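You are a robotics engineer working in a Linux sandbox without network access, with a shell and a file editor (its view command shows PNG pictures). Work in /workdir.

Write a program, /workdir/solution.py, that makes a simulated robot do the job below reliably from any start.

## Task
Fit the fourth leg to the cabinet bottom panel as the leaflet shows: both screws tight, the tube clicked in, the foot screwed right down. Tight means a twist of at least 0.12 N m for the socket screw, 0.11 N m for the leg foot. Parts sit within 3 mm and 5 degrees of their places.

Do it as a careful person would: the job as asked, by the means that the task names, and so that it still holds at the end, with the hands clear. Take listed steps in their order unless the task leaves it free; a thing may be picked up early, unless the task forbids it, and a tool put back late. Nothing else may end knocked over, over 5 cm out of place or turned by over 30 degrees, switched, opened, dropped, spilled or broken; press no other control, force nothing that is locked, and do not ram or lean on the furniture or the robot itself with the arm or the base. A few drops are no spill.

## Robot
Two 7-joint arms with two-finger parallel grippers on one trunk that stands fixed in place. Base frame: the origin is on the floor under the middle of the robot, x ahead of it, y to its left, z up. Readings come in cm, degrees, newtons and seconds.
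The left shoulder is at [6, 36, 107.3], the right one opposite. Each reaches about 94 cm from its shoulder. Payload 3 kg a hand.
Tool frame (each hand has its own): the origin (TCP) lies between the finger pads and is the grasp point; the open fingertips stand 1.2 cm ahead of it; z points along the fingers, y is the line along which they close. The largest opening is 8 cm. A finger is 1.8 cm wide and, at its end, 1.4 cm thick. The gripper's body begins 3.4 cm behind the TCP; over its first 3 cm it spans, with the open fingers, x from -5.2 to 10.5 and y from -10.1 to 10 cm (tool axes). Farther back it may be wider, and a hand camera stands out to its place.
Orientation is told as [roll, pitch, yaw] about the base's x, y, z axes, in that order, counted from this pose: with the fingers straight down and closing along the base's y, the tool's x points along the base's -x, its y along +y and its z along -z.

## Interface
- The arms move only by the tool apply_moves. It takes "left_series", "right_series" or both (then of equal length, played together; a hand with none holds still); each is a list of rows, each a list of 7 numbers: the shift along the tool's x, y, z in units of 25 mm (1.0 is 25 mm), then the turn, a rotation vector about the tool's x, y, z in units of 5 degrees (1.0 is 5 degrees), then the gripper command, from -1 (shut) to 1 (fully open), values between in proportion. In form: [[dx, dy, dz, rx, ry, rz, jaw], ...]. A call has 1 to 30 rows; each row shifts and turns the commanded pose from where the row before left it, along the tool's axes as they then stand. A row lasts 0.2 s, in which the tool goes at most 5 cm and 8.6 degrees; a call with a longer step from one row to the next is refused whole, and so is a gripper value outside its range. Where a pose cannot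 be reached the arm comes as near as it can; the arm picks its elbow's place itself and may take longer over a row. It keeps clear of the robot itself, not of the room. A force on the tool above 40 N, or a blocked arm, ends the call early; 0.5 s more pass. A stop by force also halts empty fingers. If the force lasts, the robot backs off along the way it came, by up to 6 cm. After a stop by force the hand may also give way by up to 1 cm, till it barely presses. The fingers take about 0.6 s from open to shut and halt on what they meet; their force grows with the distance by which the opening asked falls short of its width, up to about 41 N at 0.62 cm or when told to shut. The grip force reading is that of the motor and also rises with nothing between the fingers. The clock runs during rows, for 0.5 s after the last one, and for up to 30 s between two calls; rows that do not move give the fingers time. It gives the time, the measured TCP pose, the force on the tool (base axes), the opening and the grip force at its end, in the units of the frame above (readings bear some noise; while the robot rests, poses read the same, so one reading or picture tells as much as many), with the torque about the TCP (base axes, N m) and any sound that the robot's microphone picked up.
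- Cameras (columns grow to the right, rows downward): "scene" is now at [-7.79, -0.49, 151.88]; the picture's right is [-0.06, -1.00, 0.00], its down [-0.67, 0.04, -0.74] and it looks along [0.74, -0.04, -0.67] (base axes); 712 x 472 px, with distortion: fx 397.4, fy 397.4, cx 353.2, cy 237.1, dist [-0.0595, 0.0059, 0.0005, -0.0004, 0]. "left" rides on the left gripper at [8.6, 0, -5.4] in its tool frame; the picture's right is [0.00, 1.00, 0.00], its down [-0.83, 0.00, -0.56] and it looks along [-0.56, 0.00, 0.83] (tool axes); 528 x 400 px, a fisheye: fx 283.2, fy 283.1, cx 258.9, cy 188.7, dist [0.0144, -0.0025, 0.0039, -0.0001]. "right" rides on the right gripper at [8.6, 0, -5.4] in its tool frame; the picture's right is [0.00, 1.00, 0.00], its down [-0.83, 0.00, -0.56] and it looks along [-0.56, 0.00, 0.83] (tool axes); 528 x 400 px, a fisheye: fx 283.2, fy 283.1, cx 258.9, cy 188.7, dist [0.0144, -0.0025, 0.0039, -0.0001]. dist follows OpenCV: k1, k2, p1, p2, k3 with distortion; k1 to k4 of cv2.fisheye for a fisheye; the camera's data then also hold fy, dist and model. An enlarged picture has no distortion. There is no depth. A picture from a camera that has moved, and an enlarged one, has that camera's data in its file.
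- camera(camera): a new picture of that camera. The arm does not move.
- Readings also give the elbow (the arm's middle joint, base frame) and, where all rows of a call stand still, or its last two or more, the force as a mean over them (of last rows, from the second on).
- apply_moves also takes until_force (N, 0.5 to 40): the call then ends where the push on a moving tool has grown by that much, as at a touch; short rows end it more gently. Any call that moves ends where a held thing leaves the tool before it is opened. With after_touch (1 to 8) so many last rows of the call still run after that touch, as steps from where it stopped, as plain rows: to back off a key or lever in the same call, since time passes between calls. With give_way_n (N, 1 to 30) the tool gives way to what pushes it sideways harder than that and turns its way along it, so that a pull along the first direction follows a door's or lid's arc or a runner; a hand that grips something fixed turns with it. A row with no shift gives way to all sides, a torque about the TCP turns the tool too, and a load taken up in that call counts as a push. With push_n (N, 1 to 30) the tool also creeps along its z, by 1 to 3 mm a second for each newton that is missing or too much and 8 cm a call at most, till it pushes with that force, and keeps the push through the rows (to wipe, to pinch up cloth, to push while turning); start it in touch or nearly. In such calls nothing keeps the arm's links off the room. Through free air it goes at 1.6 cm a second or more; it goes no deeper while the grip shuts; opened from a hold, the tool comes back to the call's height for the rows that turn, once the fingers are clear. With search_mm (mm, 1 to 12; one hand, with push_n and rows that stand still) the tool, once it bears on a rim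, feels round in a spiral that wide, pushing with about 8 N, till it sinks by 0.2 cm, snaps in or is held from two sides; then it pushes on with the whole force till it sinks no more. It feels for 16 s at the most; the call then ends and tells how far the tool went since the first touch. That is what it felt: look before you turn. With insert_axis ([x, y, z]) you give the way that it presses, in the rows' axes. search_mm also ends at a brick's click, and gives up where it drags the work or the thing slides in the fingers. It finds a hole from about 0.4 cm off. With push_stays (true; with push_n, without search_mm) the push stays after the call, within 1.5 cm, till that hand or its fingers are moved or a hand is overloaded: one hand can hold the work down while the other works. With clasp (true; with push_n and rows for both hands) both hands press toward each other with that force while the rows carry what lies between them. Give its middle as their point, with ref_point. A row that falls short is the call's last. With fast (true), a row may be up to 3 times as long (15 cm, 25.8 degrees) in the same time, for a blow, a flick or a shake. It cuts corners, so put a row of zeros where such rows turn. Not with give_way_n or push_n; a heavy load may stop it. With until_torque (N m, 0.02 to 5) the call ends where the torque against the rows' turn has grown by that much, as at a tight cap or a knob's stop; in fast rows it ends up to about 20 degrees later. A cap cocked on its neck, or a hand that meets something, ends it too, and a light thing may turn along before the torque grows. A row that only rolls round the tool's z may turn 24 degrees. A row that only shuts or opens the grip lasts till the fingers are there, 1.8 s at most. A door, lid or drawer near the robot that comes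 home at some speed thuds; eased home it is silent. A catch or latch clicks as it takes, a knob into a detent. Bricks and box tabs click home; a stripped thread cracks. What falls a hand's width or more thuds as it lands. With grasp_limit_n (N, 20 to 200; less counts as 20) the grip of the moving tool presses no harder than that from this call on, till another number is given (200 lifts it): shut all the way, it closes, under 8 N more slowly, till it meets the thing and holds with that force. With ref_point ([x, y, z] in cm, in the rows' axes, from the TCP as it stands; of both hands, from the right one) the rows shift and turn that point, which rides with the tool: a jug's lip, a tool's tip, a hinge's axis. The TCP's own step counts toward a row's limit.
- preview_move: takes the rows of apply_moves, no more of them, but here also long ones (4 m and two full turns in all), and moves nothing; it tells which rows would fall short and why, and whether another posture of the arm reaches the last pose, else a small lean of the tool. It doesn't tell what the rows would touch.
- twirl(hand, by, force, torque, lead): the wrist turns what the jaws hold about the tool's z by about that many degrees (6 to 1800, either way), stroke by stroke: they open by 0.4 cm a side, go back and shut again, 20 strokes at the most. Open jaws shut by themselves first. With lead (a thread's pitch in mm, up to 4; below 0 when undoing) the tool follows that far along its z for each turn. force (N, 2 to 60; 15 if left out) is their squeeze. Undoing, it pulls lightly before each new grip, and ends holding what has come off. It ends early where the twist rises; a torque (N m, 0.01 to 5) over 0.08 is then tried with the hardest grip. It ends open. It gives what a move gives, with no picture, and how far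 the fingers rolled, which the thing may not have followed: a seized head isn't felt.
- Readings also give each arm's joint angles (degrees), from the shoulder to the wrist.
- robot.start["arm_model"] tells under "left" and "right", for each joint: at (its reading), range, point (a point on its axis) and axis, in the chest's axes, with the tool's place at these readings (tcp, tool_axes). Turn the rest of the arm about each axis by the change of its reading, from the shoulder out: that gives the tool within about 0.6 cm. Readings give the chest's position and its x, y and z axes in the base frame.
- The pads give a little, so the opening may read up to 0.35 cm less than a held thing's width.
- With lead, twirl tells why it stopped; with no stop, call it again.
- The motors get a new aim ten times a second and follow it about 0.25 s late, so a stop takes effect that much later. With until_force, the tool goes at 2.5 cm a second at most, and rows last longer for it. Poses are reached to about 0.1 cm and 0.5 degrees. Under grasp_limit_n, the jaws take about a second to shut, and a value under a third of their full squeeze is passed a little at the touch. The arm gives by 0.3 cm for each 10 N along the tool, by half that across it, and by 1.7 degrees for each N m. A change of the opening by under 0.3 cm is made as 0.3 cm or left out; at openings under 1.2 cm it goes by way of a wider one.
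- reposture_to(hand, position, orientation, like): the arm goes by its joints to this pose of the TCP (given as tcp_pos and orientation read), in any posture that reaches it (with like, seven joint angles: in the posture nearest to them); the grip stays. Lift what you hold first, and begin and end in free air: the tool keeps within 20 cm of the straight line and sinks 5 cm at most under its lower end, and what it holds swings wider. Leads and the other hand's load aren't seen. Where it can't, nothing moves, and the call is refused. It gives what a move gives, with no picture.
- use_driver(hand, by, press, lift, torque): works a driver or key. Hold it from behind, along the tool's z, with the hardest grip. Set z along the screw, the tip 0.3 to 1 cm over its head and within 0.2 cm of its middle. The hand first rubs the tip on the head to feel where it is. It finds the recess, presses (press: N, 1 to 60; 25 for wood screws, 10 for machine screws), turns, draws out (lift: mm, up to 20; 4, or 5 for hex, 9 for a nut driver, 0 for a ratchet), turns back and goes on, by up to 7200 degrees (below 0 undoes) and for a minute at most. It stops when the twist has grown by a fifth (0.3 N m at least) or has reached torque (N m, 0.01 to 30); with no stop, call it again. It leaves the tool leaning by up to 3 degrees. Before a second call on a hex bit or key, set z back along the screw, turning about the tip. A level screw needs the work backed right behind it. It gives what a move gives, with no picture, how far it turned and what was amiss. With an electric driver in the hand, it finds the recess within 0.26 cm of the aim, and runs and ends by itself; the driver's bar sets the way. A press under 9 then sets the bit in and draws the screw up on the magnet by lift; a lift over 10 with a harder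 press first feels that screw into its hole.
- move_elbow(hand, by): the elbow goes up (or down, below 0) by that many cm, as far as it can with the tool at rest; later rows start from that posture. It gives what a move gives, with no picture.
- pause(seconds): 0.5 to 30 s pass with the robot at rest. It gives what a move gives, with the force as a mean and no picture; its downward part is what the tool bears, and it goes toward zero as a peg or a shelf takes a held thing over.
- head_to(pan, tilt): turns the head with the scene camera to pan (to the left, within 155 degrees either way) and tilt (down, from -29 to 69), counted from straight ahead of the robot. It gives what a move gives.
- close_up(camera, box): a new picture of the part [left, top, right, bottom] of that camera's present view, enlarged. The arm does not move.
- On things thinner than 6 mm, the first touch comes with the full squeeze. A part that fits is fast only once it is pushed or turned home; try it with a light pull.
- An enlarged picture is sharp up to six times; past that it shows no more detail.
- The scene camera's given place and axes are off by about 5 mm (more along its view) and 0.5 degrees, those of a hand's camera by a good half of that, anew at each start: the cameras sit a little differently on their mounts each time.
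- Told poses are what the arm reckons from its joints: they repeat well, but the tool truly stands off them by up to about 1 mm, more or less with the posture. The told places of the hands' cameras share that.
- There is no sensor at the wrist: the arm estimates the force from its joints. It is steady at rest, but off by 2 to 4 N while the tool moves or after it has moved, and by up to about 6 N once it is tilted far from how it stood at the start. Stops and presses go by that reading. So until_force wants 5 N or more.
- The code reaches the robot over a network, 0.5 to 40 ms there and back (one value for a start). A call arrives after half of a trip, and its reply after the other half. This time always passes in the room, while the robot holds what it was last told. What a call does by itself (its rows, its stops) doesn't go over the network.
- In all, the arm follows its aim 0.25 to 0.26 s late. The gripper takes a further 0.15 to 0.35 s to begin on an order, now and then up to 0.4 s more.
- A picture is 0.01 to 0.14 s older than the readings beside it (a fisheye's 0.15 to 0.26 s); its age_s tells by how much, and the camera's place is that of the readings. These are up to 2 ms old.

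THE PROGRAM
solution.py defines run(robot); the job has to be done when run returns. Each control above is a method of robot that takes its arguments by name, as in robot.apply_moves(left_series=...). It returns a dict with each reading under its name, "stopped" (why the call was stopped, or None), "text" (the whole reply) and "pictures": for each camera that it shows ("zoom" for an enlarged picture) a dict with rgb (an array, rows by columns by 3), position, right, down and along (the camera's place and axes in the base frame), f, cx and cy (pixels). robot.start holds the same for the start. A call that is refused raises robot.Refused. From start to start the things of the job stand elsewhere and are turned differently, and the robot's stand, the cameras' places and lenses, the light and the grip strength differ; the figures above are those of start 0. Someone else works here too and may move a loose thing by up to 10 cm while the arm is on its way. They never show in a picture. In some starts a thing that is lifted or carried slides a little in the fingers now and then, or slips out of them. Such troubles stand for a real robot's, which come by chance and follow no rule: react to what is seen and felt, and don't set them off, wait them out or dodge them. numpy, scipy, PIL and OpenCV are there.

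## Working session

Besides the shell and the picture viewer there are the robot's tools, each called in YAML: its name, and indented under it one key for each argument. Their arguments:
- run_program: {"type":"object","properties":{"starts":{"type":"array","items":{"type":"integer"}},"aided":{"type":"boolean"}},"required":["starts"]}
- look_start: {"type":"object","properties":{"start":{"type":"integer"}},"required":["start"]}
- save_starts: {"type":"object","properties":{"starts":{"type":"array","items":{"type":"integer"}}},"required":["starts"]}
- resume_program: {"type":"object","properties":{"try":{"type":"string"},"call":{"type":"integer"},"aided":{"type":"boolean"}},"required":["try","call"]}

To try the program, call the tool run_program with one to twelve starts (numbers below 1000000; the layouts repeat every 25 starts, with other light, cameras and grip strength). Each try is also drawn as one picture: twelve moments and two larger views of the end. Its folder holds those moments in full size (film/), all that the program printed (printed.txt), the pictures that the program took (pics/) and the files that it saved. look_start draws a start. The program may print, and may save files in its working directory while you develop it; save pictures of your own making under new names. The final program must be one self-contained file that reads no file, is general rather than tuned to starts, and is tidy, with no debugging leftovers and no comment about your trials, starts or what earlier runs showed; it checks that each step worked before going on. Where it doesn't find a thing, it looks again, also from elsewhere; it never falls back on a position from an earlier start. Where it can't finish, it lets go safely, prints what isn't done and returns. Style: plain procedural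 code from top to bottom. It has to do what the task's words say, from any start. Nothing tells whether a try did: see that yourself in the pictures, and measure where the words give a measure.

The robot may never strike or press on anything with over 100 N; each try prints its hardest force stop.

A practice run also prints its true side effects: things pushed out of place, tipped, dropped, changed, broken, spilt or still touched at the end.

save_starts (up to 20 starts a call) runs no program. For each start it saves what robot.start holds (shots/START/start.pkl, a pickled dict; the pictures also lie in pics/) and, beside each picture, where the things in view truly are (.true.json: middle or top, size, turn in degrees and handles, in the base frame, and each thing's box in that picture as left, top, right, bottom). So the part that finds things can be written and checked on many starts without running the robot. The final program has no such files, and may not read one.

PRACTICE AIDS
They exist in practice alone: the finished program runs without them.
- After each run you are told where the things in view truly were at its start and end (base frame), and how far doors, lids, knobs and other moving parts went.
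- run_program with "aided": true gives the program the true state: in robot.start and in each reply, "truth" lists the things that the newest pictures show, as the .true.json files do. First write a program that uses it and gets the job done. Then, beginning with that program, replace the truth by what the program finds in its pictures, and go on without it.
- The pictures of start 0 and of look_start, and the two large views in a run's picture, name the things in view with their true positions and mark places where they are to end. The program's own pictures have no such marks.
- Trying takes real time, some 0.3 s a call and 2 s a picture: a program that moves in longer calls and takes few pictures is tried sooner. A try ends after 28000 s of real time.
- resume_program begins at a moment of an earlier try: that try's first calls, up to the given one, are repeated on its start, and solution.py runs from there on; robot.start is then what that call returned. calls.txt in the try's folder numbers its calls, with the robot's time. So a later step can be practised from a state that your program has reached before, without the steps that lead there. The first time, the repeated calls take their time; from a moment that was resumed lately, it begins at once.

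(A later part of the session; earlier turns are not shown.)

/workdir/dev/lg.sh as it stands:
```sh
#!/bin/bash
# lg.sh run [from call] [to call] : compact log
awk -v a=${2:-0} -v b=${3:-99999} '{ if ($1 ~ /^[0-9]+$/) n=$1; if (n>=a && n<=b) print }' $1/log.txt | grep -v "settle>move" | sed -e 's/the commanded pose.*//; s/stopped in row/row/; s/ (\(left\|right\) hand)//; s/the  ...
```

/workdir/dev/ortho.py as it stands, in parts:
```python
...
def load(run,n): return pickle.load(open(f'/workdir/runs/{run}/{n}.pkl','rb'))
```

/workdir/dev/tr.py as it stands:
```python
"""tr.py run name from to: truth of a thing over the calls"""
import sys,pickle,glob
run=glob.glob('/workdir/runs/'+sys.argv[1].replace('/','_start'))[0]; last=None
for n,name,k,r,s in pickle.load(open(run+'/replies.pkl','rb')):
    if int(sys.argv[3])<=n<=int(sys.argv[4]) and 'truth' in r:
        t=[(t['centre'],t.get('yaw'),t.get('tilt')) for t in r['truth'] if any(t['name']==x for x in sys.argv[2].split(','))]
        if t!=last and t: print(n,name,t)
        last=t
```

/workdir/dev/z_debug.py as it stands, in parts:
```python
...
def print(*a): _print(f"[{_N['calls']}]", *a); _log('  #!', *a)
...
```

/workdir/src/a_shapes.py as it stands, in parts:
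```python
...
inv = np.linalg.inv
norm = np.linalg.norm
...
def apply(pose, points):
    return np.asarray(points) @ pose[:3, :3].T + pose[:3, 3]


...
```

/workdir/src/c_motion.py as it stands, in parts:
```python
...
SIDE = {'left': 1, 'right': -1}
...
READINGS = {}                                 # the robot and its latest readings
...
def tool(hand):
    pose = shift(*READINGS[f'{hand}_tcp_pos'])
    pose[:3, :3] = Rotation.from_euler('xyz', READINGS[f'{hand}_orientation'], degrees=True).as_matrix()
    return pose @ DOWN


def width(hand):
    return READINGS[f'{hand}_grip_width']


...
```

run_program:
  starts: [150,151,152,153,154,155,156,157,158,159,160,161]
  aided: true

```text
start 150: the program ran to its end; ended at 595 s after 352 calls; force stops 0; side effects: none; picture: runs/044_start150/film.png
truly, at the start (base frame, cm): cabinet bottom panel middle [84.4, 20.9, 80.1], turned -82.0 degrees; leg socket middle [64.5, -19.5, 77.8], turned -91.0 degrees; socket screw middle [73.1, -15.9, 77.2], turned 121.0 degrees; socket screw middle [75.7, -20.2, 77.2], turned 121.0 degrees; leg tube middle [88.7, -39.9, 75.7], turned 27.0 degrees; leg foot middle [64.4, -39.0, 75.9], turned -167.0 degrees; cross screwdriver middle [63.6, 10.7, 75.5], turned -87.0 degrees; leg parts block middle [64.5, -25.5, 75.5], turned -91.0 degrees; electric cross screwdriver middle [89.4, -24.0, 89.9], turned -90.0 degrees; screw block middle [74.4, -18.1, 75.5], turned -59.0 degrees; way bar (green end pushed in: it drives in; red: o middle [88.9, -24.0, 84.8], slid to 0.5 (shut -0.5, open 0.5); electric cross screwdriver shaft middle [89.5, -24.0, 79.5], turned to 0.0 degrees (shut 0.0, open 360.0); tool block middle [89.5, -24.0, 77.5], turned -90.0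 degrees
truly, at the end (base frame, cm): cabinet bottom panel middle [84.4, 21.1, 80.1], turned -81.0 degrees; leg socket middle [77.3, 7.8, 76.7], turned -82.0 degrees; socket screw middle [77.8, 4.6, 75.7], turned 158.0 degrees; socket screw middle [76.8, 11.1, 75.7], turned 157.0 degrees; leg tube middle [92.9, -40.9, 75.7], turned -12.0 degrees; leg foot middle [64.4, -39.0, 75.9], turned -167.0 degrees
truly, parts that move: way bar (green end pushed in: it drives in; red: o slides from -5 (shut) to 5 (open) mm: 5 at the start, 5 to 5 on the way, 5 at the end; electric cross screwdriver shaft turns from 0 (shut) to 360 (open) degrees: 0 at the start, -4317.1 to 0 on the way, -4317.1 at the end
[265] Trouble: the tube slipped out of the right hand
[290] Trouble: no hand can move the tube
[300] Trouble: no hand can move the tube
[310] Trouble: no hand can move the tube
[320] Trouble: no hand can move the tube
[352] Not done: click the tube in; stand the foot on its thread; screw the foot down

start 151: the program ran to its end; ended at 693 s after 387 calls; force stops 1, the hardest at 40 N; side effects: none; picture: runs/044_start151/film.png
truly, at the start (base frame, cm): cabinet bottom panel middle [80.4, 17.1, 80.1], turned -91.0 degrees; leg socket middle [66.2, -14.6, 77.8], turned -95.0 degrees; socket screw middle [78.2, -16.0, 77.2], turned 65.0 degrees; socket screw middle [76.2, -20.5, 77.2], turned 65.0 degrees; leg tube middle [90.0, -36.8, 75.7], turned 115.0 degrees; leg foot middle [75.0, -36.9, 76.0], turned -101.0 degrees; cross screwdriver middle [59.4, 25.7, 75.5], turned -85.0 degrees; leg parts block middle [65.7, -20.6, 75.5], turned -95.0 degrees
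truly, at the end (base frame, cm): cabinet bottom panel middle [80.4, 17.2, 80.1], turned -91.0 degrees; leg socket middle [71.1, 5.4, 76.7], turned -92.0 degrees; socket screw middle [71.0, 2.1, 75.7], turned 123.0 degrees; socket screw middle [71.2, 8.7, 75.7], turned 146.0 degrees; leg tube middle [71.1, 5.4, 80.2], turned -136.0 degrees; leg foot middle [71.1, 5.4, 84.2], turned -110.0 degrees; cross screwdriver middle [59.4, 25.7, 75.5], turned -85.0 degrees
truly, parts that move: way bar (green end pushed in: it drives in; red: o slides from -5 (shut) to 5 (open) mm: 5 at the start, 5 to 5 on the way, 5 at the end; electric cross screwdriver shaft turns from 0 (shut) to 360 (open) degrees: 0 at the start, -4516.4 to 0 on the way, -4516.4 at the end
[207] Trouble: the second screw was not driven home: the force on the tool passed its limit at 40 N (the readings are from after the stop); the commanded pose is now the measured one
[387] The leg is fitted.

start 152: the program ran to its end; ended at 762 s after 444 calls; force stops 0; side effects: none; picture: runs/044_start152/film.png
truly, at the start (base frame, cm): cabinet bottom panel middle [84.5, 25.4, 80.1], turned 92.0 degrees; leg socket middle [70.3, -22.9, 77.8], turned -91.0 degrees; socket screw middle [70.2, -6.0, 77.2], turned 75.0 degrees; socket screw middle [68.9, -10.8, 77.2], turned 75.0 degrees; leg tube middle [79.9, -19.9, 75.7], turned -36.0 degrees; leg foot middle [61.9, -32.6, 76.0], turned -15.0 degrees; screw block middle [69.5, -8.4, 75.5], turned -105.0 degrees; leg parts block middle [70.2, -28.9, 75.5], turned -91.0 degrees; electric cross screwdriver middle [89.4, -24.0, 89.9], turned -90.0 degrees; way bar (green end pushed in: it drives in; red: o middle [88.9, -24.0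, 84.8], slid to 0.5 (shut -0.5, open 0.5); cross screwdriver middle [63.5, 11.4, 75.5], turned -99.0 degrees; electric cross screwdriver shaft middle [89.5, -24.0, 79.5], turned to 0.0 degrees (shut 0.0, open 360.0); tool block middle [89.5, -24.0, 77.5], turned -90.0 degrees
truly, at the end (base frame, cm): cabinet bottom panel middle [85.2, 25.7, 80.1], turned 92.0 degrees; leg socket middle [93.8, 38.0, 76.7], turned -89.0 degrees; socket screw middle [93.7, 41.3, 75.7], turned 151.0 degrees; socket screw middle [93.9, 34.7, 75.7], turned 150.0 degrees; leg tube middle [93.8, 38.0, 80.2], turned -119.0 degrees; leg foot middle [93.8, 38.0, 84.2], turned -19.0 degrees
truly, parts that move: way bar (green end pushed in: it drives in; red: o slides from -5 (shut) to 5 (open) mm: 5 at the start, 5 to 5 on the way, 5 at the end; electric cross screwdriver shaft turns from 0 (shut) to 360 (open) degrees: 0 at the start, -7441.2 to 0 on the way, -7441.2 at the end
[263] Trouble: the tube is not where it was
[351] Trouble: the left hand did not get hold of the foot
[444] The leg is fitted.

start 153: the program ran to its end; ended at 566 s after 353 calls; force stops 0; side effects: none; picture: runs/044_start153/film.png
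truly, at the start (base frame, cm): cabinet bottom panel middle [84.2, 28.2, 80.1], turned -79.0 degrees; leg socket middle [68.2, -6.1, 77.8], turned -88.0 degrees; socket screw middle [78.6, 2.3, 77.2], turned 81.0 degrees; socket screw middle [77.8, -2.6, 77.2], turned 81.0 degrees; leg tube middle [76.7, -30.9, 75.7], turned 144.0 degrees; leg foot middle [59.1, -22.8, 76.0], turned -114.0 degrees; cross screwdriver middle [61.1, 25.5, 75.5], turned -99.0 degrees; leg parts block middle [68.4, -12.1, 75.5], turned -88.0 degrees; electric cross screwdriver middle [89.4, -14.0, 89.9], turned -90.0 degrees; screw block middle [78.2, -0.1, 75.5], turned -99.0 degrees; way bar (green end pushed in: it drives in; red: o middle [88.9, -14.0, 84.8], slid to 0.5 (shut -0.5, open 0.5)
truly, at the end (base frame, cm): cabinet bottom panel middle [84.3, 28.2, 80.1], turned -79.0 degrees; leg socket middle [77.7, 14.7, 76.7], turned -80.0 degrees; socket screw middle [78.3, 11.5, 75.7], turned 159.0 degrees; socket screw middle [77.1, 17.9, 75.7], turned 146.0 degrees; leg tube middle [77.7, 14.7, 80.2], turned -150.0 degrees; leg foot middle [77.7, 14.7, 84.2], turned -131.0 degrees
truly, parts that move: way bar (green end pushed in: it drives in; red: o slides from -5 (shut) to 5 (open) mm: 5 at the start, 5 to 5 on the way, 5 at the end; electric cross screwdriver shaft turns from 0 (shut) to 360 (open) degrees: 0 at the start, -4318.2 to 0 on the way, -4318.2 at the end
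[353] The leg is fitted.

start 154: the program ran to its end; ended at 673 s after 414 calls; force stops 0; side effects: none; picture: runs/044_start154/film.png
truly, at the start (base frame, cm): cabinet bottom panel middle [84.6, 28.5, 80.1], turned -83.0 degrees; leg socket middle [68.3, -10.3, 77.8], turned -89.0 degrees; socket screw middle [77.4, -0.2, 77.2], turned 87.0 degrees; leg tube middle [85.7, -25.7, 75.7], turned -127.0 degrees; leg foot middle [59.5, -24.4, 76.0], turned -19.0 degrees; leg parts block middle [68.5, -16.3, 75.5], turned -89.0 degrees; cross screwdriver middle [62.1, 17.7, 75.5], turned -84.0 degrees; electric cross screwdriver middle [89.4, -14.0, 89.9], turned -90.0 degrees; screw block middle [77.3, -2.7, 75.5], turned -93.0 degrees; way bar (green end pushed in: it drives in; red: o middle [88.9, -14.0, 84.8], slid to 0.5 (shut -0.5, open 0.5); electric cross screwdriver shaft middle [89.5, -14.0, 79.5], turned to 0.0 degrees (shut 0.0, open 360.0)
truly, at the end (base frame, cm): cabinet bottom panel middle [84.4, 28.5, 80.1], turned -83.0 degrees; leg socket middle [77.0, 15.5, 76.7], turned -83.0 degrees; leg tube middle [77.0, 15.5, 80.2], turned 21.0 degrees; leg foot middle [77.0, 15.5, 84.2], turned -45.0 degrees
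truly, parts that move: way bar (green end pushed in: it drives in; red: o slides from -5 (shut) to 5 (open) mm: 5 at the start, 5 to 5 on the way, 5 at the end; electric cross screwdriver shaft turns from 0 (shut) to 360 (open) degrees: 0 at the start, -4245.1 to 0 on the way, -4245.1 at the end
[259] Trouble: the right hand did not get hold of the tube
[414] The leg is fitted.

start 155: the program ran to its end; ended at 631 s after 486 calls; force stops 2, the hardest at 50 N; side effects: lg foot is still touched; picture: runs/044_start155/film.png
truly, at the start (base frame, cm): cabinet bottom panel middle [83.3, 30.8, 80.1], turned -93.0 degrees; leg socket middle [68.1, -5.9, 77.8], turned -98.0 degrees; socket screw middle [76.9, -4.9, 77.2], turned 116.0 degrees; socket screw middle [79.0, -9.4, 77.2], turned 116.0 degrees; leg tube middle [80.1, -23.0, 75.7], turned 156.0 degrees; leg foot middle [67.6, -26.8, 76.0], turned 48.0 degrees; cross screwdriver middle [62.7, 31.5, 75.5], turned -95.0 degrees; leg parts block middle [67.3, -11.9, 75.5], turned -98.0 degrees; electric cross screwdriver middle [89.4, -14.0, 89.9], turned -90.0 degrees; screw block middle [78.0, -7.2, 75.5], turned -64.0 degrees; way bar (green end pushed in: it drives in; red: o middle [88.9, -14.0, 84.8], slid to 0.5 (shut -0.5, open 0.5)
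truly, at the end (base frame, cm): cabinet bottom panel middle [83.3, 30.9, 80.1], turned -93.0 degrees; leg socket middle [73.8, 19.3, 76.7], turned -93.0 degrees; socket screw middle [73.7, 16.0, 75.7], turned 171.0 degrees; socket screw middle [74.0, 22.6, 75.7], turned 169.0 degrees; leg tube middle [37.0, 49.3, 100.4], turned -30.0 degrees; leg foot middle [39.5, 53.9, 100.6], turned -25.0 degrees; cross screwdriver middle [62.7, 31.5, 75.5], turned -95.0 degrees
truly, parts that move: way bar (green end pushed in: it drives in; red: o slides from -5 (shut) to 5 (open) mm: 5 at the start, 5 to 5 on the way, 5 at the end; electric cross screwdriver shaft turns from 0 (shut) to 360 (open) degrees: 0 at the start, -5013.5 to 0 on the way, -5013.5 at the end
[168] Trouble: the screw block slipped out of the right hand
[298] Trouble: the tube slipped out of the right hand
[306] Trouble: the tube is not where it was
[438] Trouble: the foot does not go in
[445] Trouble: stopped in row 5 (left hand): the force on the tool passed its limit at 50 N (the readings are from after the stop); the commanded pose is now the measured one
[452] Trouble: the foot slipped out of the left hand
[460] Trouble: the foot has been moved
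[468] Trouble: the foot has been moved
[476] Trouble: the foot has been moved
[484] Trouble: the foot has been moved
[486] Not done: stand the foot on its thread; screw the foot down

start 156: the program ran to its end; ended at 559 s after 552 calls; force stops 0; side effects: none; picture: runs/044_start156/film.png
truly, at the start (base frame, cm): cabinet bottom panel middle [82.6, 27.8, 80.1], turned -93.0 degrees; leg socket middle [67.7, -5.8, 77.8], turned -86.0 degrees; socket screw middle [78.1, 0.7, 77.2], turned 78.0 degrees; socket screw middle [77.1, -4.2, 77.2], turned 78.0 degrees; leg tube middle [81.3, -19.5, 75.7], turned -110.0 degrees; leg foot middle [60.0, -18.1, 76.0], turned -94.0 degrees; leg parts block middle [68.1, -11.8, 75.5], turned -86.0 degrees; cross screwdriver middle [60.8, 42.8, 75.5], turned -101.0 degrees; screw block middle [77.6, -1.7, 75.5], turned -102.0 degrees; electric cross screwdriver middle [89.4, -9.0, 89.9], turned -90.0 degrees; way bar (green end pushed in: it drives in; red: o middle [88.9, -9.0, 84.8], slid to 0.5 (shut -0.5, open 0.5); electric cross screwdriver shaft middle [89.5, -9.0, 79.5], turned to 0.0 degrees (shut 0.0, open 360.0); tool block middle [89.5, -9.0, 77.5], turned -90.0 degrees
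truly, at the end (base frame, cm): cabinet bottom panel middle [82.7, 27.9, 80.1], turned -93.0 degrees; leg socket middle [73.1, 16.3, 76.7], turned -93.0 degrees; socket screw middle [73.3, 19.6, 76.9], turned 89.0 degrees; socket screw middle [82.1, 27.9, 76.9], turned 76.0 degrees; leg tube middle [81.3, -19.5, 75.7], turned -110.0 degrees; leg foot middle [60.0, -18.1, 76.0], turned -94.0 degrees; cross screwdriver middle [60.8, 42.8, 75.5], turned -101.0 degrees; leaflet middle [112.0, 19.9, 87.3], turned -91.0 degrees
truly, parts that move: way bar (green end pushed in: it drives in; red: o slides from -5 (shut) to 5 (open) mm: 5 at the start, 5 to 5 on the way, 5 at the end; electric cross screwdriver shaft turns from 0 (shut) to 360 (open) degrees: 0 at the start, 0 to 0 on the way, 0 at the end
[88] Trouble: the screw slipped out of the left hand
[168] Trouble: the screw slipped out of the left hand
[364] Trouble: a screw is not to be found
[552] 
    pose, edged = fit_outline(blobs, SHAPES['screw'], slid(pose), (0.3, 0.3, 15), (0.4, 0.25))
                  ~~~~~~~~~~~^^^^^^^^^^^^^^^^^^^^^^^^^^^^^^^^^^^^^^^^^^^^^^^^^^^^^^^^^^^^^^^^^
  File "solution.py", line 2338, in _w
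    r = f(*a, **k); after(r, *a, **k); return r
  File "solution.py", line 415, in fit_outline
    points, normals = rim_points(view, parts, posed(values))
                      ~~~~~~~~~~^^^^^^^^^^^^^^^^^^^^^^^^^^^^
  File "solution.py", line 400, in rim_points
    beside = project(view, apply(pose, points)) + 3 * normals
                           ~~~~~^^^^^^^^^^^^^^
  File "solution.py", line 55, in apply
    return np.asarray(points) @ pose[:3, :3].T + pose[:3, 3]
           ~~~~~~~~~~~~~~~~~~~^~~~~~~~~~~~~~~~
ValueError: matmul: Input operand 1 has a mismatch in its core dimension 0, with gufunc signature (n?,k),(k,m?)->(n?,m?) (size 3 is different from 0)

start 157: the program ran to its end; ended at 849 s after 517 calls; force stops 1, the hardest at 40 N; side effects: none; picture: runs/044_start157/film.png
truly, at the start (base frame, cm): cabinet bottom panel middle [83.2, 34.4, 80.1], turned -94.0 degrees; leg socket middle [64.3, 2.2, 77.8], turned -75.0 degrees; leg tube middle [80.6, -8.1, 75.7], turned -63.0 degrees; leg foot middle [65.7, -18.0, 75.8], turned 180.0 degrees; cross screwdriver middle [62.2, 43.6, 75.5], turned -81.0 degrees; leg parts block middle [65.8, -3.6, 75.5], turned -75.0 degrees; electric cross screwdriver middle [89.4, -4.0, 89.9], turned -90.0 degrees; way bar (green end pushed in: it drives in; red: o middle [88.9, -4.0, 84.8], slid to 0.5 (shut -0.5, open 0.5)
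truly, at the end (base frame, cm): cabinet bottom panel middle [82.9, 34.3, 80.1], turned -94.0 degrees; leg socket middle [73.1, 23.0, 76.7], turned 85.0 degrees; leg tube middle [73.1, 23.0, 80.2], turned -82.0 degrees; leg foot middle [73.1, 23.0, 84.2], turned -128.0 degrees; cross screwdriver middle [62.2, 43.6, 75.5], turned -81.0 degrees
truly, parts that move: way bar (green end pushed in: it drives in; red: o slides from -5 (shut) to 5 (open) mm: 5 at the start, 5 to 5 on the way, 5 at the end; electric cross screwdriver shaft turns from 0 (shut) to 360 (open) degrees: 0 at the start, -7266.1 to 0 on the way, -7266.1 at the end
[115] Trouble: the screw slipped out of the left hand
[175] Trouble: stopped in row 3 (left hand): the force on the tool passed its limit at 40 N (the readings are from after the stop); the commanded pose is now the measured one
[430] Trouble: the foot slipped out of the right hand
[517] The leg is fitted.

start 158: the program ran to its end; ended at 815 s after 475 calls; force stops 0; side effects: none; picture: runs/044_start158/film.png
truly, at the start (base frame, cm): cabinet bottom panel middle [85.6, 28.6, 80.1], turned -86.0 degrees; leg socket middle [62.5, -2.7, 77.8], turned -73.0 degrees; socket screw middle [80.0, -3.5, 77.2], turned 94.0 degrees; socket screw middle [80.3, -8.5, 77.2], turned 94.0 degrees; leg tube middle [81.1, -19.2, 75.7], turned -68.0 degrees; leg foot middle [61.6, -26.0, 76.0], turned -26.0 degrees; leg parts block middle [64.2, -8.5, 75.5], turned -73.0 degrees; electric cross screwdriver middle [89.4, -14.0, 89.9], turned -90.0 degrees; way bar (green end pushed in: it drives in; red: o middle [88.9, -14.0, 84.8], slid to 0.5 (shut -0.5, open 0.5); cross screwdriver middle [64.3, 36.6, 75.5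], turned -76.0 degrees; screw block middle [80.2, -6.0, 75.5], turned -86.0 degrees; electric cross screwdriver shaft middle [89.5, -14.0, 79.5], turned to 0.0 degrees (shut 0.0, open 360.0); tool block middle [89.5, -14.0, 77.5], turned -90.0 degrees
truly, at the end (base frame, cm): cabinet bottom panel middle [85.5, 28.7, 80.1], turned -86.0 degrees; leg socket middle [77.4, 16.1, 76.7], turned 94.0 degrees; socket screw middle [77.6, 12.8, 75.7], turned 147.0 degrees; socket screw middle [77.1, 19.4, 75.7], turned 147.0 degrees; leg tube middle [77.4, 16.1, 80.2], turned 139.0 degrees; leg foot middle [77.4, 16.1, 84.2], turned -42.0 degrees; cross screwdriver middle [64.3, 36.6, 75.5], turned -76.0 degrees
truly, parts that move: way bar (green end pushed in: it drives in; red: o slides from -5 (shut) to 5 (open) mm: 5 at the start, 5 to 5 on the way, 5 at the end; electric cross screwdriver shaft turns from 0 (shut) to 360 (open) degrees: 0 at the start, -4335.1 to 0 on the way, -4335.1 at the end
[50] Trouble: the socket slipped out of the left hand
[287] Trouble: the tube slipped out of the right hand
[373] Trouble: the foot slipped out of the right hand
[409] Trouble: the left hand did not get hold of the foot
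[475] The leg is fitted.

start 159: the program ran to its end; ended at 1078 s after 676 calls; force stops 1, the hardest at 40 N; side effects: none; picture: runs/044_start159/film.png
truly, at the start (base frame, cm): cabinet bottom panel middle [82.6, 17.6, 80.1], turned 82.0 degrees; leg socket middle [72.5, -11.8, 77.8], turned -100.0 degrees; leg tube middle [77.9, -22.0, 75.7], turned -53.0 degrees; leg foot middle [60.4, -17.6, 76.0], turned 50.0 degrees; cross screwdriver middle [60.9, 28.4, 75.5], turned -98.0 degrees; leg parts block middle [71.4, -17.7, 75.5], turned -100.0 degrees; electric cross screwdriver middle [89.4, -14.0, 89.9], turned -90.0 degrees; way bar (green end pushed in: it drives in; red: o middle [88.9, -14.0, 84.8], slid to 0.5 (shut -0.5, open 0.5); screw block middle [80.9, -9.9, 75.5], turned -93.0 degrees
truly, at the end (base frame, cm): cabinet bottom panel middle [82.4, 18.0, 80.1], turned 82.0 degrees; leg socket middle [93.1, 28.7, 76.7], turned -98.0 degrees; leg tube middle [93.1, 28.7, 80.2], turned -61.0 degrees; leg foot middle [93.1, 28.7, 84.2], turned 51.0 degrees; cross screwdriver middle [60.9, 28.6, 75.5], turned -98.0 degrees
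truly, parts that move: way bar (green end pushed in: it drives in; red: o slides from -5 (shut) to 5 (open) mm: 5 at the start, 5 to 5 on the way, 5 at the end; electric cross screwdriver shaft turns from 0 (shut) to 360 (open) degrees: 0 at the start, -4344.4 to 0 on the way, -4344.4 at the end
[156] Trouble: the screw slipped out of the left hand
[186] Trouble: the screw slipped out of the left hand
[220] Trouble: the screw slipped out of the left hand
[248] Trouble: the screw slipped out of the left hand
[277] Trouble: the screw slipped out of the left hand
[300] Trouble: stopped in row 3 (left hand): the force on the tool passed its limit at 40 N (the readings are from after the stop); the commanded pose is now the measured one
[676] The leg is fitted.

start 160: the program ran to its end; ended at 701 s after 458 calls; force stops 0; side effects: none; picture: runs/044_start160/film.png
truly, at the start (base frame, cm): cabinet bottom panel middle [84.1, 32.5, 80.1], turned -88.0 degrees; leg socket middle [67.9, -5.1, 77.8], turned -95.0 degrees; socket screw middle [78.2, 0.7, 77.2], turned 82.0 degrees; socket screw middle [77.5, -4.3, 77.2], turned 82.0 degrees; leg tube middle [81.2, -27.5, 75.7], turned -17.0 degrees; leg foot middle [72.3, -15.9, 75.8], turned -34.0 degrees; leg parts block middle [67.4, -11.1, 75.5], turned -95.0 degrees; cross screwdriver middle [60.6, 26.7, 75.5], turned -87.0 degrees; electric cross screwdriver middle [89.4, -9.0, 89.9], turned -90.0 degrees; screw block middle [77.8, -1.8, 75.5], turned -98.0 degrees; way bar (green end pushed in: it drives in; red: o middle [88.9, -9.0, 84.8], slid to 0.5 (shut -0.5, open 0.5); electric cross screwdriver shaft middle [89.5, -9.0, 79.5], turned to 0.0 degrees (shut 0.0, open 360.0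); tool block middle [89.5, -9.0, 77.5], turned -90.0 degrees
truly, at the end (base frame, cm): cabinet bottom panel middle [84.1, 32.5, 80.1], turned -89.0 degrees; leg socket middle [75.5, 20.3, 76.7], turned -89.0 degrees; socket screw middle [75.3, 23.6, 75.7], turned 143.0 degrees; leg tube middle [75.5, 20.3, 80.2], turned -124.0 degrees; leg foot middle [75.5, 20.3, 84.2], turned -25.0 degrees; cross screwdriver middle [60.6, 26.7, 75.5], turned -87.0 degrees
truly, parts that move: way bar (green end pushed in: it drives in; red: o slides from -5 (shut) to 5 (open) mm: 5 at the start, 5 to 5 on the way, 5 at the end; electric cross screwdriver shaft turns from 0 (shut) to 360 (open) degrees: 0 at the start, -4388.3 to 0 on the way, -4388.3 at the end
[110] Trouble: the screw slipped out of the left hand
[458] The leg is fitted.

start 161: the program ran to its end; ended at 646 s after 375 calls; force stops 0; side effects: none; picture: runs/044_start161/film.png
truly, at the start (base frame, cm): cabinet bottom panel middle [82.2, 23.6, 80.1], turned -85.0 degrees; leg socket middle [68.2, -12.5, 77.8], turned -102.0 degrees; socket screw middle [79.9, -6.5, 77.2], turned 72.0 degrees; socket screw middle [78.4, -11.3, 77.2], turned 72.0 degrees; leg tube middle [83.0, -27.2, 75.7], turned -94.0 degrees; leg foot middle [71.6, -29.4, 75.8], turned -23.0 degrees; cross screwdriver middle [61.6, 26.5, 75.5], turned -95.0 degrees; leg parts block middle [67.0, -18.4, 75.5], turned -102.0 degrees; screw block middle [79.1, -8.9, 75.5], turned -108.0 degrees; electric cross screwdriver middle [89.4, -14.0, 89.9], turned -90.0 degrees; way bar (green end pushed in: it drives in; red: o middle [88.9, -14.0, 84.8], slid to 0.5 (shut -0.5, open 0.5)
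truly, at the end (base frame, cm): cabinet bottom panel middle [82.2, 23.7, 80.1], turned -85.0 degrees; leg socket middle [74.3, 10.9, 76.7], turned -85.0 degrees; socket screw middle [74.6, 7.6, 75.7], turned 108.0 degrees; socket screw middle [74.0, 14.2, 75.7], turned 154.0 degrees; leg tube middle [74.3, 10.9, 80.2], turned -105.0 degrees; leg foot middle [74.3, 10.9, 84.2], turned -1.0 degrees
truly, parts that move: way bar (green end pushed in: it drives in; red: o slides from -5 (shut) to 5 (open) mm: 5 at the start, 5 to 5 on the way, 5 at the end; electric cross screwdriver shaft turns from 0 (shut) to 360 (open) degrees: 0 at the start, -4508 to 0 on the way, -4508 at the end
[375] The leg is fitted.
```

```bash
cd /workdir; W=160 dev/lg.sh runs/044_start155 290 455 | grep -v "park>\|close_up\|# outl\|# seen [ps]" | cut -c1-140 | head -90
```

```text
 # seen tube err [ 0.09 -0.19 0. ] tilt 90.0/90 yaw -41.9
292 t387 take_anyhow>take>travel R [ 81.42 -29.08 85.46] [ 8 20 -63] F[1 0 0] w5.19 j[131 68 78 40]
294 t390 take>grip>move R [ 81.13 -25.51 76.11] [ 8 20 -63] F[ 0 -1 0] w5.19 j[132 74 73 40]
295 t392 take>grip>set_opening R [ 81.13 -25.5 76.12] [ 8 20 -63] F[ 0 -1 0] w3.25 j[132 74 73 40]
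296 t393 take>lift_off>move R [ 81.15 -25.48 80.19] [ 8 20 -63] F[ 1 -1 -2] w3.25 j[130 73 75 40]
298 t396 pass_to_left>hand_over>travel R [76.2 7.89 92.68] [ 0 55 -90] F[ 1 -2 -1] w0.0 j[139 99 72 73] |stopped: row 15: the held thing lef
 #! Trouble: the tube slipped out of the right hand
299 t398 recover>move R [76.2 7.86 97.65] [ 0 55 -90] F[ 1 -2 -2] w0.0 j[136 97 73 76]
 # after tube err [ -0.4 -47.63 0. ] tilt 90.0/90 yaw 64.7 [([84.6, 0.9, 75.7], 90)]
304 t407 face_tube>go_to_any>travel R [ 79.85 -50.31 83.94] [ 15 -23 4] F[ 2 -2 -1] w0.0 j[131 83 57 -65]
 #! Trouble: the tube is not where it was
307 t410 recover>move R [ 79.87 -50.29 88.89] [ 15 -24 4] F[ 1 -1 -1] w0.0 j[124 83 62 -63]
 # after tube err [-0.22 0.62 0. ] tilt 90.0/90 yaw 86.8 [([84.6, 0.9, 75.7], 90)]
313 t421 face_tube>go_to_any>travel R [79. 1.39 83.4 ] [-22 -3 80] F[-1 -1 1] w0.0 j[ 20 -42 40 -28]
 # seen tube err [0.02 0.25 0. ] tilt 90.0/90 yaw -89.7
 # tube end 0.594
 # tube end 0.840
319 t426 take_anyhow>take>travel R [78.51 -1.39 85.39] [-16 -19 53] F[ 0 -1 0] w5.19 j[ 19 -38 29 0]
 # seen tube err [0.15 0.24 0. ] tilt 90.0/90 yaw -89.8
323 t429 take_anyhow>take>travel R [78.8 -1.45 85.53] [-16 -19 53] F[-1 -2 1] w5.19 j[ 18 -39 29 0]
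325 t432 take>grip>move R [82.82 -0.65 76.44] [-16 -19 53] F[-1 -2 1] w5.19 j[ 18 -36 32 -7]
326 t433 take>grip>set_opening R [82.83 -0.58 76.43] [-16 -20 53] F[ 0 -3 0] w3.25 j[ 18 -36 32 -6]
327 t434 take>lift_off>move R [82.82 -0.6 80.52] [-16 -19 53] F[ 0 -2 -1] w3.25 j[ 18 -36 33 -6]
329 t437 pass_to_left>hand_over>travel R [75.99 15.58 82.63] [ 0 -55 75] F[ 2 -2 -2] w3.25 j[ 63 -27 20 -57]
332 t444 pass_to_left>hand_over>travel L [78.4 25.25 88.78] [ 0 55 75] F[-2 -2 -4] w5.19 j[131 92 107 51]
336 t448 hand_over>grip>move L [76.99 19.6 84.75] [ 0 55 75] F[-1 -1 -3] w5.19 j[132 93 101 49]
337 t450 hand_over>grip>set_opening L [76.99 19.61 84.71] [ 0 55 75] F[-1 -3 -2] w3.31 j[132 94 101 49]
338 t451 hand_over>release>set_opening R [75.88 15.55 82.67] [ 0 -55 75] F[ 1 -2 0] w5.25 j[ 63 -27 19 -57]
339 t453 hand_over>release>move R [74.33 10. 86.7 ] [ 0 -55 75] F[ 2 -2 -1] w5.25 j[ 62 -28 14 -53]
344 t464 sight_seat>go_to_any>travel L [76.56 23.66 87.67] [ 0 0 60] F[ 0 1 -2] w3.31 j[107 70 77 40]
 # seat [73.9 19.1 75.91] -92.88 socket err [ 0. -0.1 0.06] tilt 0.0/0 yaw -0.9
348 t467 show_load>go_to_any>travel L [82.45 29.53 83.71] [ 0 0 60] F[-1 1 -1] w3.31 j[110 71 78 42]
 # load [0.05 0.01 2.08] [-0.01 -0. -1. ] tube err [ 0.01 -0.14 0.44] tilt 0.7/1 yaw -79.3
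352 t470 lower_into>go_over>travel L [73.9 19.12 86.35] [ 0 -1 52] F[-1 1 -1] w3.31 j[108 70 74 34]
354 t475 click_tube>lower_into>move L [73.95 19.08 82.81] [ 0 -1 52] F[-1 1 1] w3.31 j[110 72 71 34] |stopped: row 18: TOUCH; 
355 t479 click_tube>press_home L [73.95 19.07 82.69] [ 0 -1 52] F[1 0 4] w3.31 j[110 72 71 34] |stopped: row 17: TOUCH; 
356 t480 click_tube>release>set_opening L [73.95 19.06 82.55] [ 0 -1 52] F[0 1 1] w5.19 j[110 72 71 34]
357 t481 click_tube>release>move L [73.9 19.12 88.6 ] [ 0 -1 52] F[0 1 0] w5.19 j[106 68 75 35]
#STEP stand the foot on its thread call 357
362 t491 inspect>go_to_any>travel R [ 67.9 -26.08 88.17] [ 0 0 75] F[0 0 0] w5.25 j[ 15 -10 43 -59]
 # seen foot err [-0.02 0.27 0.05] tilt 0.0/0 yaw -37.6
366 t497 lift>take>travel R [ 67.64 -26.31 87.88] [ 0 0 70] F[ 0 -2 -1] w7.45 j[ 14 -10 42 -55]
 # seen foot err [-0.01 0.27 0.05] tilt 0.0/0 yaw -28.8
370 t500 lift>take>travel R [ 67.55 -26.6 87.86] [ 0 0 79] F[ 0 0 -1] w7.45 j[ 16 -11 42 -64]
374 t504 take>grip>move R [ 67.61 -26.52 77.92] [ 0 0 80] F[-1 0 0] w7.45 j[ 13 -15 33 -61]
375 t506 take>grip>set_opening R [ 67.61 -26.51 77.92] [ 0 0 80] F[ 0 0 -2] w5.08 j[ 13 -15 33 -62]
376 t507 take>lift_off>move R [ 67.6 -26.54 81.93] [ 0 0 80] F[ 0 0 -1] w5.08 j[ 14 -13 37 -62]
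378 t510 set_down>go_over>travel R [68.08 4.92 79.92] [ 0 0 70] F[0 0 1] w5.08 j[ 14 -15 51 -30]
379 t512 carry>set_down>move R [67.97 4.78 77.91] [ 0 0 70] F[ 0 -1 0] w5.08 j[ 14 -15 50 -29] |stopped: row 8: TOUCH; 
380 t513 set_down>release>set_opening R [67.96 4.78 77.9 ] [ 0 0 70] F[ 0 -1 0] w7.37 j[ 14 -15 50 -29]
381 t515 set_down>release>move R [67.95 4.71 83.87] [ 0 0 70] F[-1 1 0] w7.37 j[ 15 -14 54 -30]
385 t524 fetch>take>travel L [67.92 4.91 87.9 ] [ 0 0 40] F[ 2 3 -2] w7.39 j[-3 2 50 66]
 # seen foot err [ 0.04 -0.12 0.05] tilt 0.0/0 yaw -10.1
389 t529 fetch>take>travel L [67.97 4.45 87.97] [ 0 0 -62] F[-2 0 -1] w7.39 j[ 16 -12 51 -28]
 # seen foot err [ 0.06 -0.06 0.05] tilt 0.0/0 yaw 17.6
393 t532 fetch>take>travel L [67.91 4.46 87.88] [ 0 0 -64] F[ 0 -1 -1] w7.39 j[ 16 -13 51 -30]
395 t535 take>grip>move L [67.98 4.64 77.93] [ 0 0 -64] F[-2 2 -1] w7.39 j[ 14 -15 42 -29]
396 t537 take>grip>set_opening L [67.99 4.64 77.94] [ 0 0 -64] F[-1 2 -1] w5.08 j[ 14 -15 42 -29]
397 t538 take>lift_off>move L [67.97 4.66 81.89] [ 0 0 -64] F[ 0 0 -2] w5.08 j[ 15 -14 45 -30]
399 t539 sight_seat>go_to_any>travel L [76.5 14.7 90.83] [ 0 0 -60] F[0 2 0] w5.08 j[ 14 -11 59 -38]
 # seat [73.96 19.24 75.91] -92.82 socket err [0.06 0.04 0.06] tilt 0.0/0 yaw -0.8
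403 t543 show_load>go_to_any>travel L [81.63 31.92 81.75] [ 0 0 -30] F[ 1 1 -2] w5.08 j[ 6 -6 54 -24]
 # load [-0.17 0.01 4.03] [ 0.03 -0. -1. ] foot err [ 0.03 -0.03 -0.04] tilt 1.7/0 yaw 19.2
407 t546 lower_into>go_over>travel L [74.01 19.36 89.9 ] [ -1 2 -34] F[1 1 0] w5.05 j[ 9 -7 55 -17]
409 t548 set_foot>lower_into>move L [73.8 19.23 87.78] [ 0 2 -34] F[-1 0 2] w5.05 j[ 8 -8 53 -16] |stopped: row 6: TOUCH; 
410 t550 set_foot>lower_into>move L [73.85 19.23 88.11] [ 0 2 -34] F[-2 -1 -2] w5.05 j[ 8 -7 54 -16]
412 t553 set_foot>lower_into>move L [73.8 19.27 87.76] [ 0 2 -35] F[-3 0 0] w5.05 j[ 8 -8 53 -16] |stopped: row 6: TOUCH; 
413 t555 set_foot>lower_into>move L [73.75 19.34 88.01] [ 0 2 -35] F[0 2 0] w5.05 j[ 8 -7 53 -16]
417 t559 set_foot>lower_into>move L [73.99 19.25 88.21] [ 0 2 -34] F[0 0 0] w5.05 j[ 8 -7 54 -16] |stopped: row 5: TOUCH; 
418 t560 set_foot>lower_into>move L [73.99 19.25 88.21] [ 0 2 -34] F[0 0 0] w5.05 j[ 8 -7 54 -16]
420 t562 set_foot>lower_into>move L [73.92 19.31 88.17] [ 0 2 -34] F[-1 1 2] w5.05 j[ 8 -7 53 -16] |stopped: row 5: TOUCH; 
421 t563 set_foot>lower_into>move L [74.02 19.29 88.26] [ 0 2 -34] F[0 1 0] w5.05 j[ 8 -7 54 -16]
423 t565 set_foot>lower_into>move L [73.82 19.25 87.76] [ 0 2 -34] F[ 0 0 -3] w5.05 j[ 8 -7 53 -16] |stopped: row 5: TOUCH; 
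424 t566 set_foot>lower_into>move L [73.87 19.26 88.34] [ 0 2 -34] F[0 0 0] w5.05 j[ 8 -7 53 -16]
426 t569 set_foot>lower_into>move L [73.73 19.38 87.79] [ 0 2 -34] F[2 0 0] w5.05 j[ 8 -7 53 -16] |stopped: row 6: TOUCH; 
427 t570 set_foot>lower_into>move L [73.76 19.36 88.18] [ 0 2 -34] F[ 0 2 -2] w5.05 j[ 8 -7 53 -16]
429 t572 set_foot>lower_into>move L [74.06 19.16 87.92] [ 0 2 -34] F[-2 1 1] w5.05 j[ 8 -7 54 -16] |stopped: row 6: TOUCH; 
430 t573 set_foot>lower_into>move L [74.06 19.16 88.14] [ 0 2 -34] F[-3 2 -2] w5.05 j[ 8 -7 54 -16]
433 t576 set_foot>lower_into>move L [73.61 19.5 87.89] [ 0 2 -34] F[1 0 0] w5.05 j[ 8 -7 53 -16] |stopped: row 6: TOUCH; 
434 t577 set_foot>lower_into>move L [73.67 19.48 88.17] [ 0 2 -34] F[-1 0 -1] w5.05 j[ 8 -7 54 -16]
437 t580 set_foot>lower_into>move L [74.2 19.08 87.92] [ 0 1 -34] F[0 0 1] w5.05 j[ 8 -7 53 -16] |stopped: row 7: TOUCH; 
438 t582 set_foot>lower_into>move L [74.22 19.09 88.24] [ 0 1 -35] F[-2 1 -2] w5.05 j[ 8 -7 54 -16]
 #! Trouble: the foot does not go in
439 t584 recover>move L [74.31 19.11 93.2 ] [ 0 1 -34] F[-1 0 -2] w5.05 j[ 9 -7 58 -17]
441 t585 sight_seat>go_to_any>travel L [78.28 16.7 90.98] [ 0 0 -30] F[ 2 1 -1] w5.05 j[ 8 -7 61 -12]
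 # seat [73.85 19.34 75.91] -93.04 socket err [0.05 0.04 0.06] tilt 0.0/0 yaw -0.0
445 t588 show_load>go_to_any>travel L [81.48 27.8 86.94] [ -1 -2 -30] F[ 1 -3 0] w5.16 j[ 7 -5 57 -22] |stopped: row 5: the force on the too
 #! Trouble: row 5: the force on the tool passed its limit at 50 N (the readings are from after the stop); 
446 t590 recover>move L [81.4 27.57 91.84] [ -1 -2 -30] F[ 0 0 -3] w5.16 j[ 8 -5 61 -22]
448 t591 sight_seat>go_to_any>travel L [78.24 16.86 90.98] [ 0 0 -30] F[ 0 1 -2] w5.16 j[ 8 -7 61 -12]
```

```bash
cd /workdir; python3 dev/tr.py 044/155 "leg tube" 318 446 | uniq -f2 | head -24; python3 dev/tr.py 044/155 "leg foot" 405 452 | uniq -f2 | head -30; python3 - <<'E'
import pickle
R=pickle.load(open('/workdir/runs/044_start155/replies.pkl','rb'))
for n,name,k,r,s in R:
    if n in (354,355,356,409,445): print(n,{x:r[x] for x in r if x in('heard','stopped','left_force','left_tcp_pos')}, k.get('until_force'))
E
```

```text
318 preview_move [([84.6, 0.9, 75.7], -43.0, 90)]
327 apply_moves [([84.6, 0.9, 79.7], -43.0, 90)]
328 preview_move [([84.6, 1.0, 79.7], -43.0, 90)]
329 apply_moves [([76.6, 17.8, 83.3], -13.0, 55)]
330 apply_moves [([76.5, 17.9, 83.4], -13.0, 55)]
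332 apply_moves [([76.5, 17.9, 83.3], -13.0, 55)]
335 apply_moves [([76.5, 17.8, 83.3], -13.0, 55)]
336 apply_moves [([76.5, 17.9, 83.3], -13.0, 55)]
337 apply_moves [([76.5, 17.9, 83.3], -13.0, 56)]
338 apply_moves [([76.5, 17.9, 83.4], -13.0, 56)]
339 apply_moves [([76.5, 17.8, 83.4], -13.0, 56)]
342 reposture_to [([76.5, 17.9, 83.3], -13.0, 56)]
343 preview_move [([76.5, 17.9, 83.4], -13.0, 56)]
344 apply_moves [([76.5, 23.8, 85.2], -26.0, 1)]
345 pause [([76.5, 23.7, 85.2], -26.0, 1)]
348 apply_moves [([82.4, 29.6, 81.2], -26.0, 1)]
352 apply_moves [([73.9, 19.2, 83.8], -34.0, 0)]
353 apply_moves [([73.9, 19.3, 82.2], -34.0, 0)]
354 apply_moves [([73.9, 19.2, 80.3], -34.0, 0)]
355 apply_moves [([73.9, 19.2, 80.2], -34.0, 0)]
413 apply_moves [([73.8, 19.3, 80.2], -34.0, 0)]
415 apply_moves [([73.9, 19.2, 80.2], -34.0, 0)]
424 apply_moves [([73.8, 19.3, 80.2], -34.0, 0)]
427 apply_moves [([73.8, 19.3, 80.5], -34.0, 0)]
405 close_up [([81.7, 31.9, 79.9], 72.0, 0)]
407 apply_moves [([74.0, 19.3, 87.5], 66.0, 2)]
408 apply_moves [([73.9, 19.2, 85.8], 66.0, 1)]
409 apply_moves [([73.9, 19.2, 85.4], 66.0, 0)]
410 apply_moves [([73.9, 19.2, 85.7], 66.0, 0)]
411 apply_moves [([73.9, 19.3, 85.9], 65.0, 0)]
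412 apply_moves [([73.9, 19.2, 85.4], 65.0, 0)]
413 apply_moves [([73.8, 19.3, 85.6], 65.0, 0)]
414 apply_moves [([73.9, 19.2, 85.7], 66.0, 1)]
415 apply_moves [([74.2, 19.1, 86.2], 66.0, 1)]
416 apply_moves [([74.1, 19.2, 85.8], 66.0, 0)]
417 apply_moves [([74.0, 19.2, 85.8], 66.0, 0)]
419 apply_moves [([74.0, 19.3, 85.8], 65.0, 0)]
421 apply_moves [([74.1, 19.3, 85.9], 65.0, 0)]
422 apply_moves [([73.9, 19.2, 85.8], 66.0, 0)]
423 apply_moves [([73.9, 19.2, 85.4], 66.0, 0)]
424 apply_moves [([73.9, 19.2, 85.9], 66.0, 0)]
425 apply_moves [([73.8, 19.3, 85.7], 65.0, 1)]
426 apply_moves [([73.8, 19.3, 85.4], 65.0, 0)]
427 apply_moves [([73.8, 19.3, 85.8], 65.0, 0)]
428 apply_moves [([74.0, 19.2, 85.8], 66.0, 1)]
429 apply_moves [([74.1, 19.2, 85.5], 66.0, 2)]
430 apply_moves [([74.1, 19.2, 85.7], 66.0, 2)]
431 apply_moves [([73.8, 19.3, 85.9], 65.0, 1)]
432 apply_moves [([73.7, 19.4, 85.8], 66.0, 1)]
433 apply_moves [([73.7, 19.5, 85.5], 66.0, 1)]
434 apply_moves [([73.7, 19.5, 85.8], 66.0, 1)]
435 apply_moves [([74.0, 19.2, 85.8], 65.0, 1)]
436 apply_moves [([74.2, 19.1, 85.9], 66.0, 2)]
437 apply_moves [([74.2, 19.1, 85.5], 66.0, 3)]
354 {'stopped': "stopped in row 18 (left hand): the force on the tool changed by as much as was asked; the commanded pose now lies on the row's line, as far along as the tool got", 'left_tcp_pos': [73.95, 19.08, 82.81], 'left_force': [-1.1, 0.9, 0.9]} 10
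355 {'stopped': "stopped in row 17 (left hand): the force on the tool changed by as much as was asked; the commanded pose now lies on the row's line, as far along as the tool got", 'left_tcp_pos': [73.95, 19.07, 82.69], 'left_force': [0.9, 0.5, 3.5], 'heard': 'snap'} 29.1
356 {'stopped': None, 'left_tcp_pos': [73.95, 19.06, 82.55], 'left_force': [0.3, 1.1, 0.8]} None
409 {'stopped': "stopped in row 6 (left hand): the force on the tool changed by as much as was asked; the commanded pose now lies on the row's line, as far along as the tool got", 'left_tcp_pos': [73.8, 19.23, 87.78], 'left_force': [-1.4, 0.3, 1.7]} 6
445 {'stopped': 'stopped in row 5 (left hand): the force on the tool passed its limit at 50 N (the readings are from after the stop); the commanded pose is now the measured one', 'left_tcp_pos': [81.48, 27.8, 86.94], 'left_force': [1.0, -3.3, 0.3]} None
```

```bash
cd /workdir; cat > dev/slides.py <<'E'
import sys
exec(open('/workdir/dev/lib.py').read())
NM={'leg socket':4.1,'leg tube':3.3,'leg foot':5.05,'socket screw':0.97,'electric cross screwdriver':4.2,'screw block':4.97}
for run in sorted(glob.glob(f'/workdir/runs/{sys.argv[1]}_start*')):
    R=pickle.load(open(run+'/replies.pkl','rb')); last={}; out=[]
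    chain={int(l.split()[0]):l.split()[2] for l in open(run+'/log.txt') if re.match(r'\d+ t',l)}
    for n,name,k,r,s in R:
        if name!='apply_moves' or 'truth' not in r: continue
        READINGS.update(r)
        for h in SIDE:
            T=tool(h); cur=None
            for t in r['truth']:
                if t['name'] in NM and abs(width(h)-NM[t['name']])<0.25 and r[h+'_grip_force']>10:
                    p=apply(inv(T),t['centre'])
                    if norm(p)<(6 if 'elec' in t['name'] else 4): cur=(t['name'],p,t.get('tilt'))
            if cur and last.get(h) and last[h][0]==cur[0] and norm(cur[1]-last[h][1])>0.25 and ('travel' in chain.get(n,'') or 'lift_off' in chain.get(n,'') or 'settle' in chain.get(n,'')):
                d=cur[1]-last[h][1]
                out.append(f"  {n} {h[0]} {cur[0][-10:]} tool{d.round(1)} world{(T[:3,:3]@d).round(1)} {'>'.join(chain[n].split('>')[-3:])}")
            last[h]=cur
    print(run[-3:]); [print(o) for o in out]
E
python3 dev/slides.py 044; grep -h "feel_for_hole" runs/04*/log.txt | cut -d'|' -f2- | cut -c1-150 | sort | uniq -c | sort -rn | head
```

```text
150
151
  285 r leg tube tool[0.3 0.  0.3] world[-0.   0.1 -0.4] pass_to_left>hand_over>travel
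  346 l leg foot tool[-0.1 -0.   0.5] world[ 0.1  0.  -0.5] fetch>take>lift_off
152
153
154
155
  48 l leg socket tool[-0.1 -0.   0.3] world[-0.  -0.  -0.3] seat_socket>go_over>travel
  407 l leg foot tool[-0.  -0.   0.4] world[-0.  -0.  -0.4] lower_into>go_over>travel
  445 l leg foot tool[-0.2 -0.4 -0.8] world[-0.  -0.4  0.8] show_load>go_to_any>travel
156
  113 l cket screw tool[ 0.1 -0.1  1.9] world[-0.1  0.1 -1.9] show_load>go_to_any>travel
  117 l cket screw tool[-0.2  0.1 -2. ] world[ 0.2 -0.2  2. ] lower_into>go_over>travel
157
158
159
160
161
     13 stopped: stopped in row 2 (left hand): it sank and bears again, or is held from two sides; the commanded pose is now th |the left tool went since the 
      1 the right tool went since the first touch: [-0.68, 0.22, 0.0]
      1 the right tool went since the first touch: [-0.65, 0.18, -0.01]
      1 the left tool went since the first touch: [-0.58, -0.04, -0.14]
      1 stopped: stopped in row 2 (right hand): it sank and bears again, or is held from two sides; the commanded pose is now t |the right tool went since the
```

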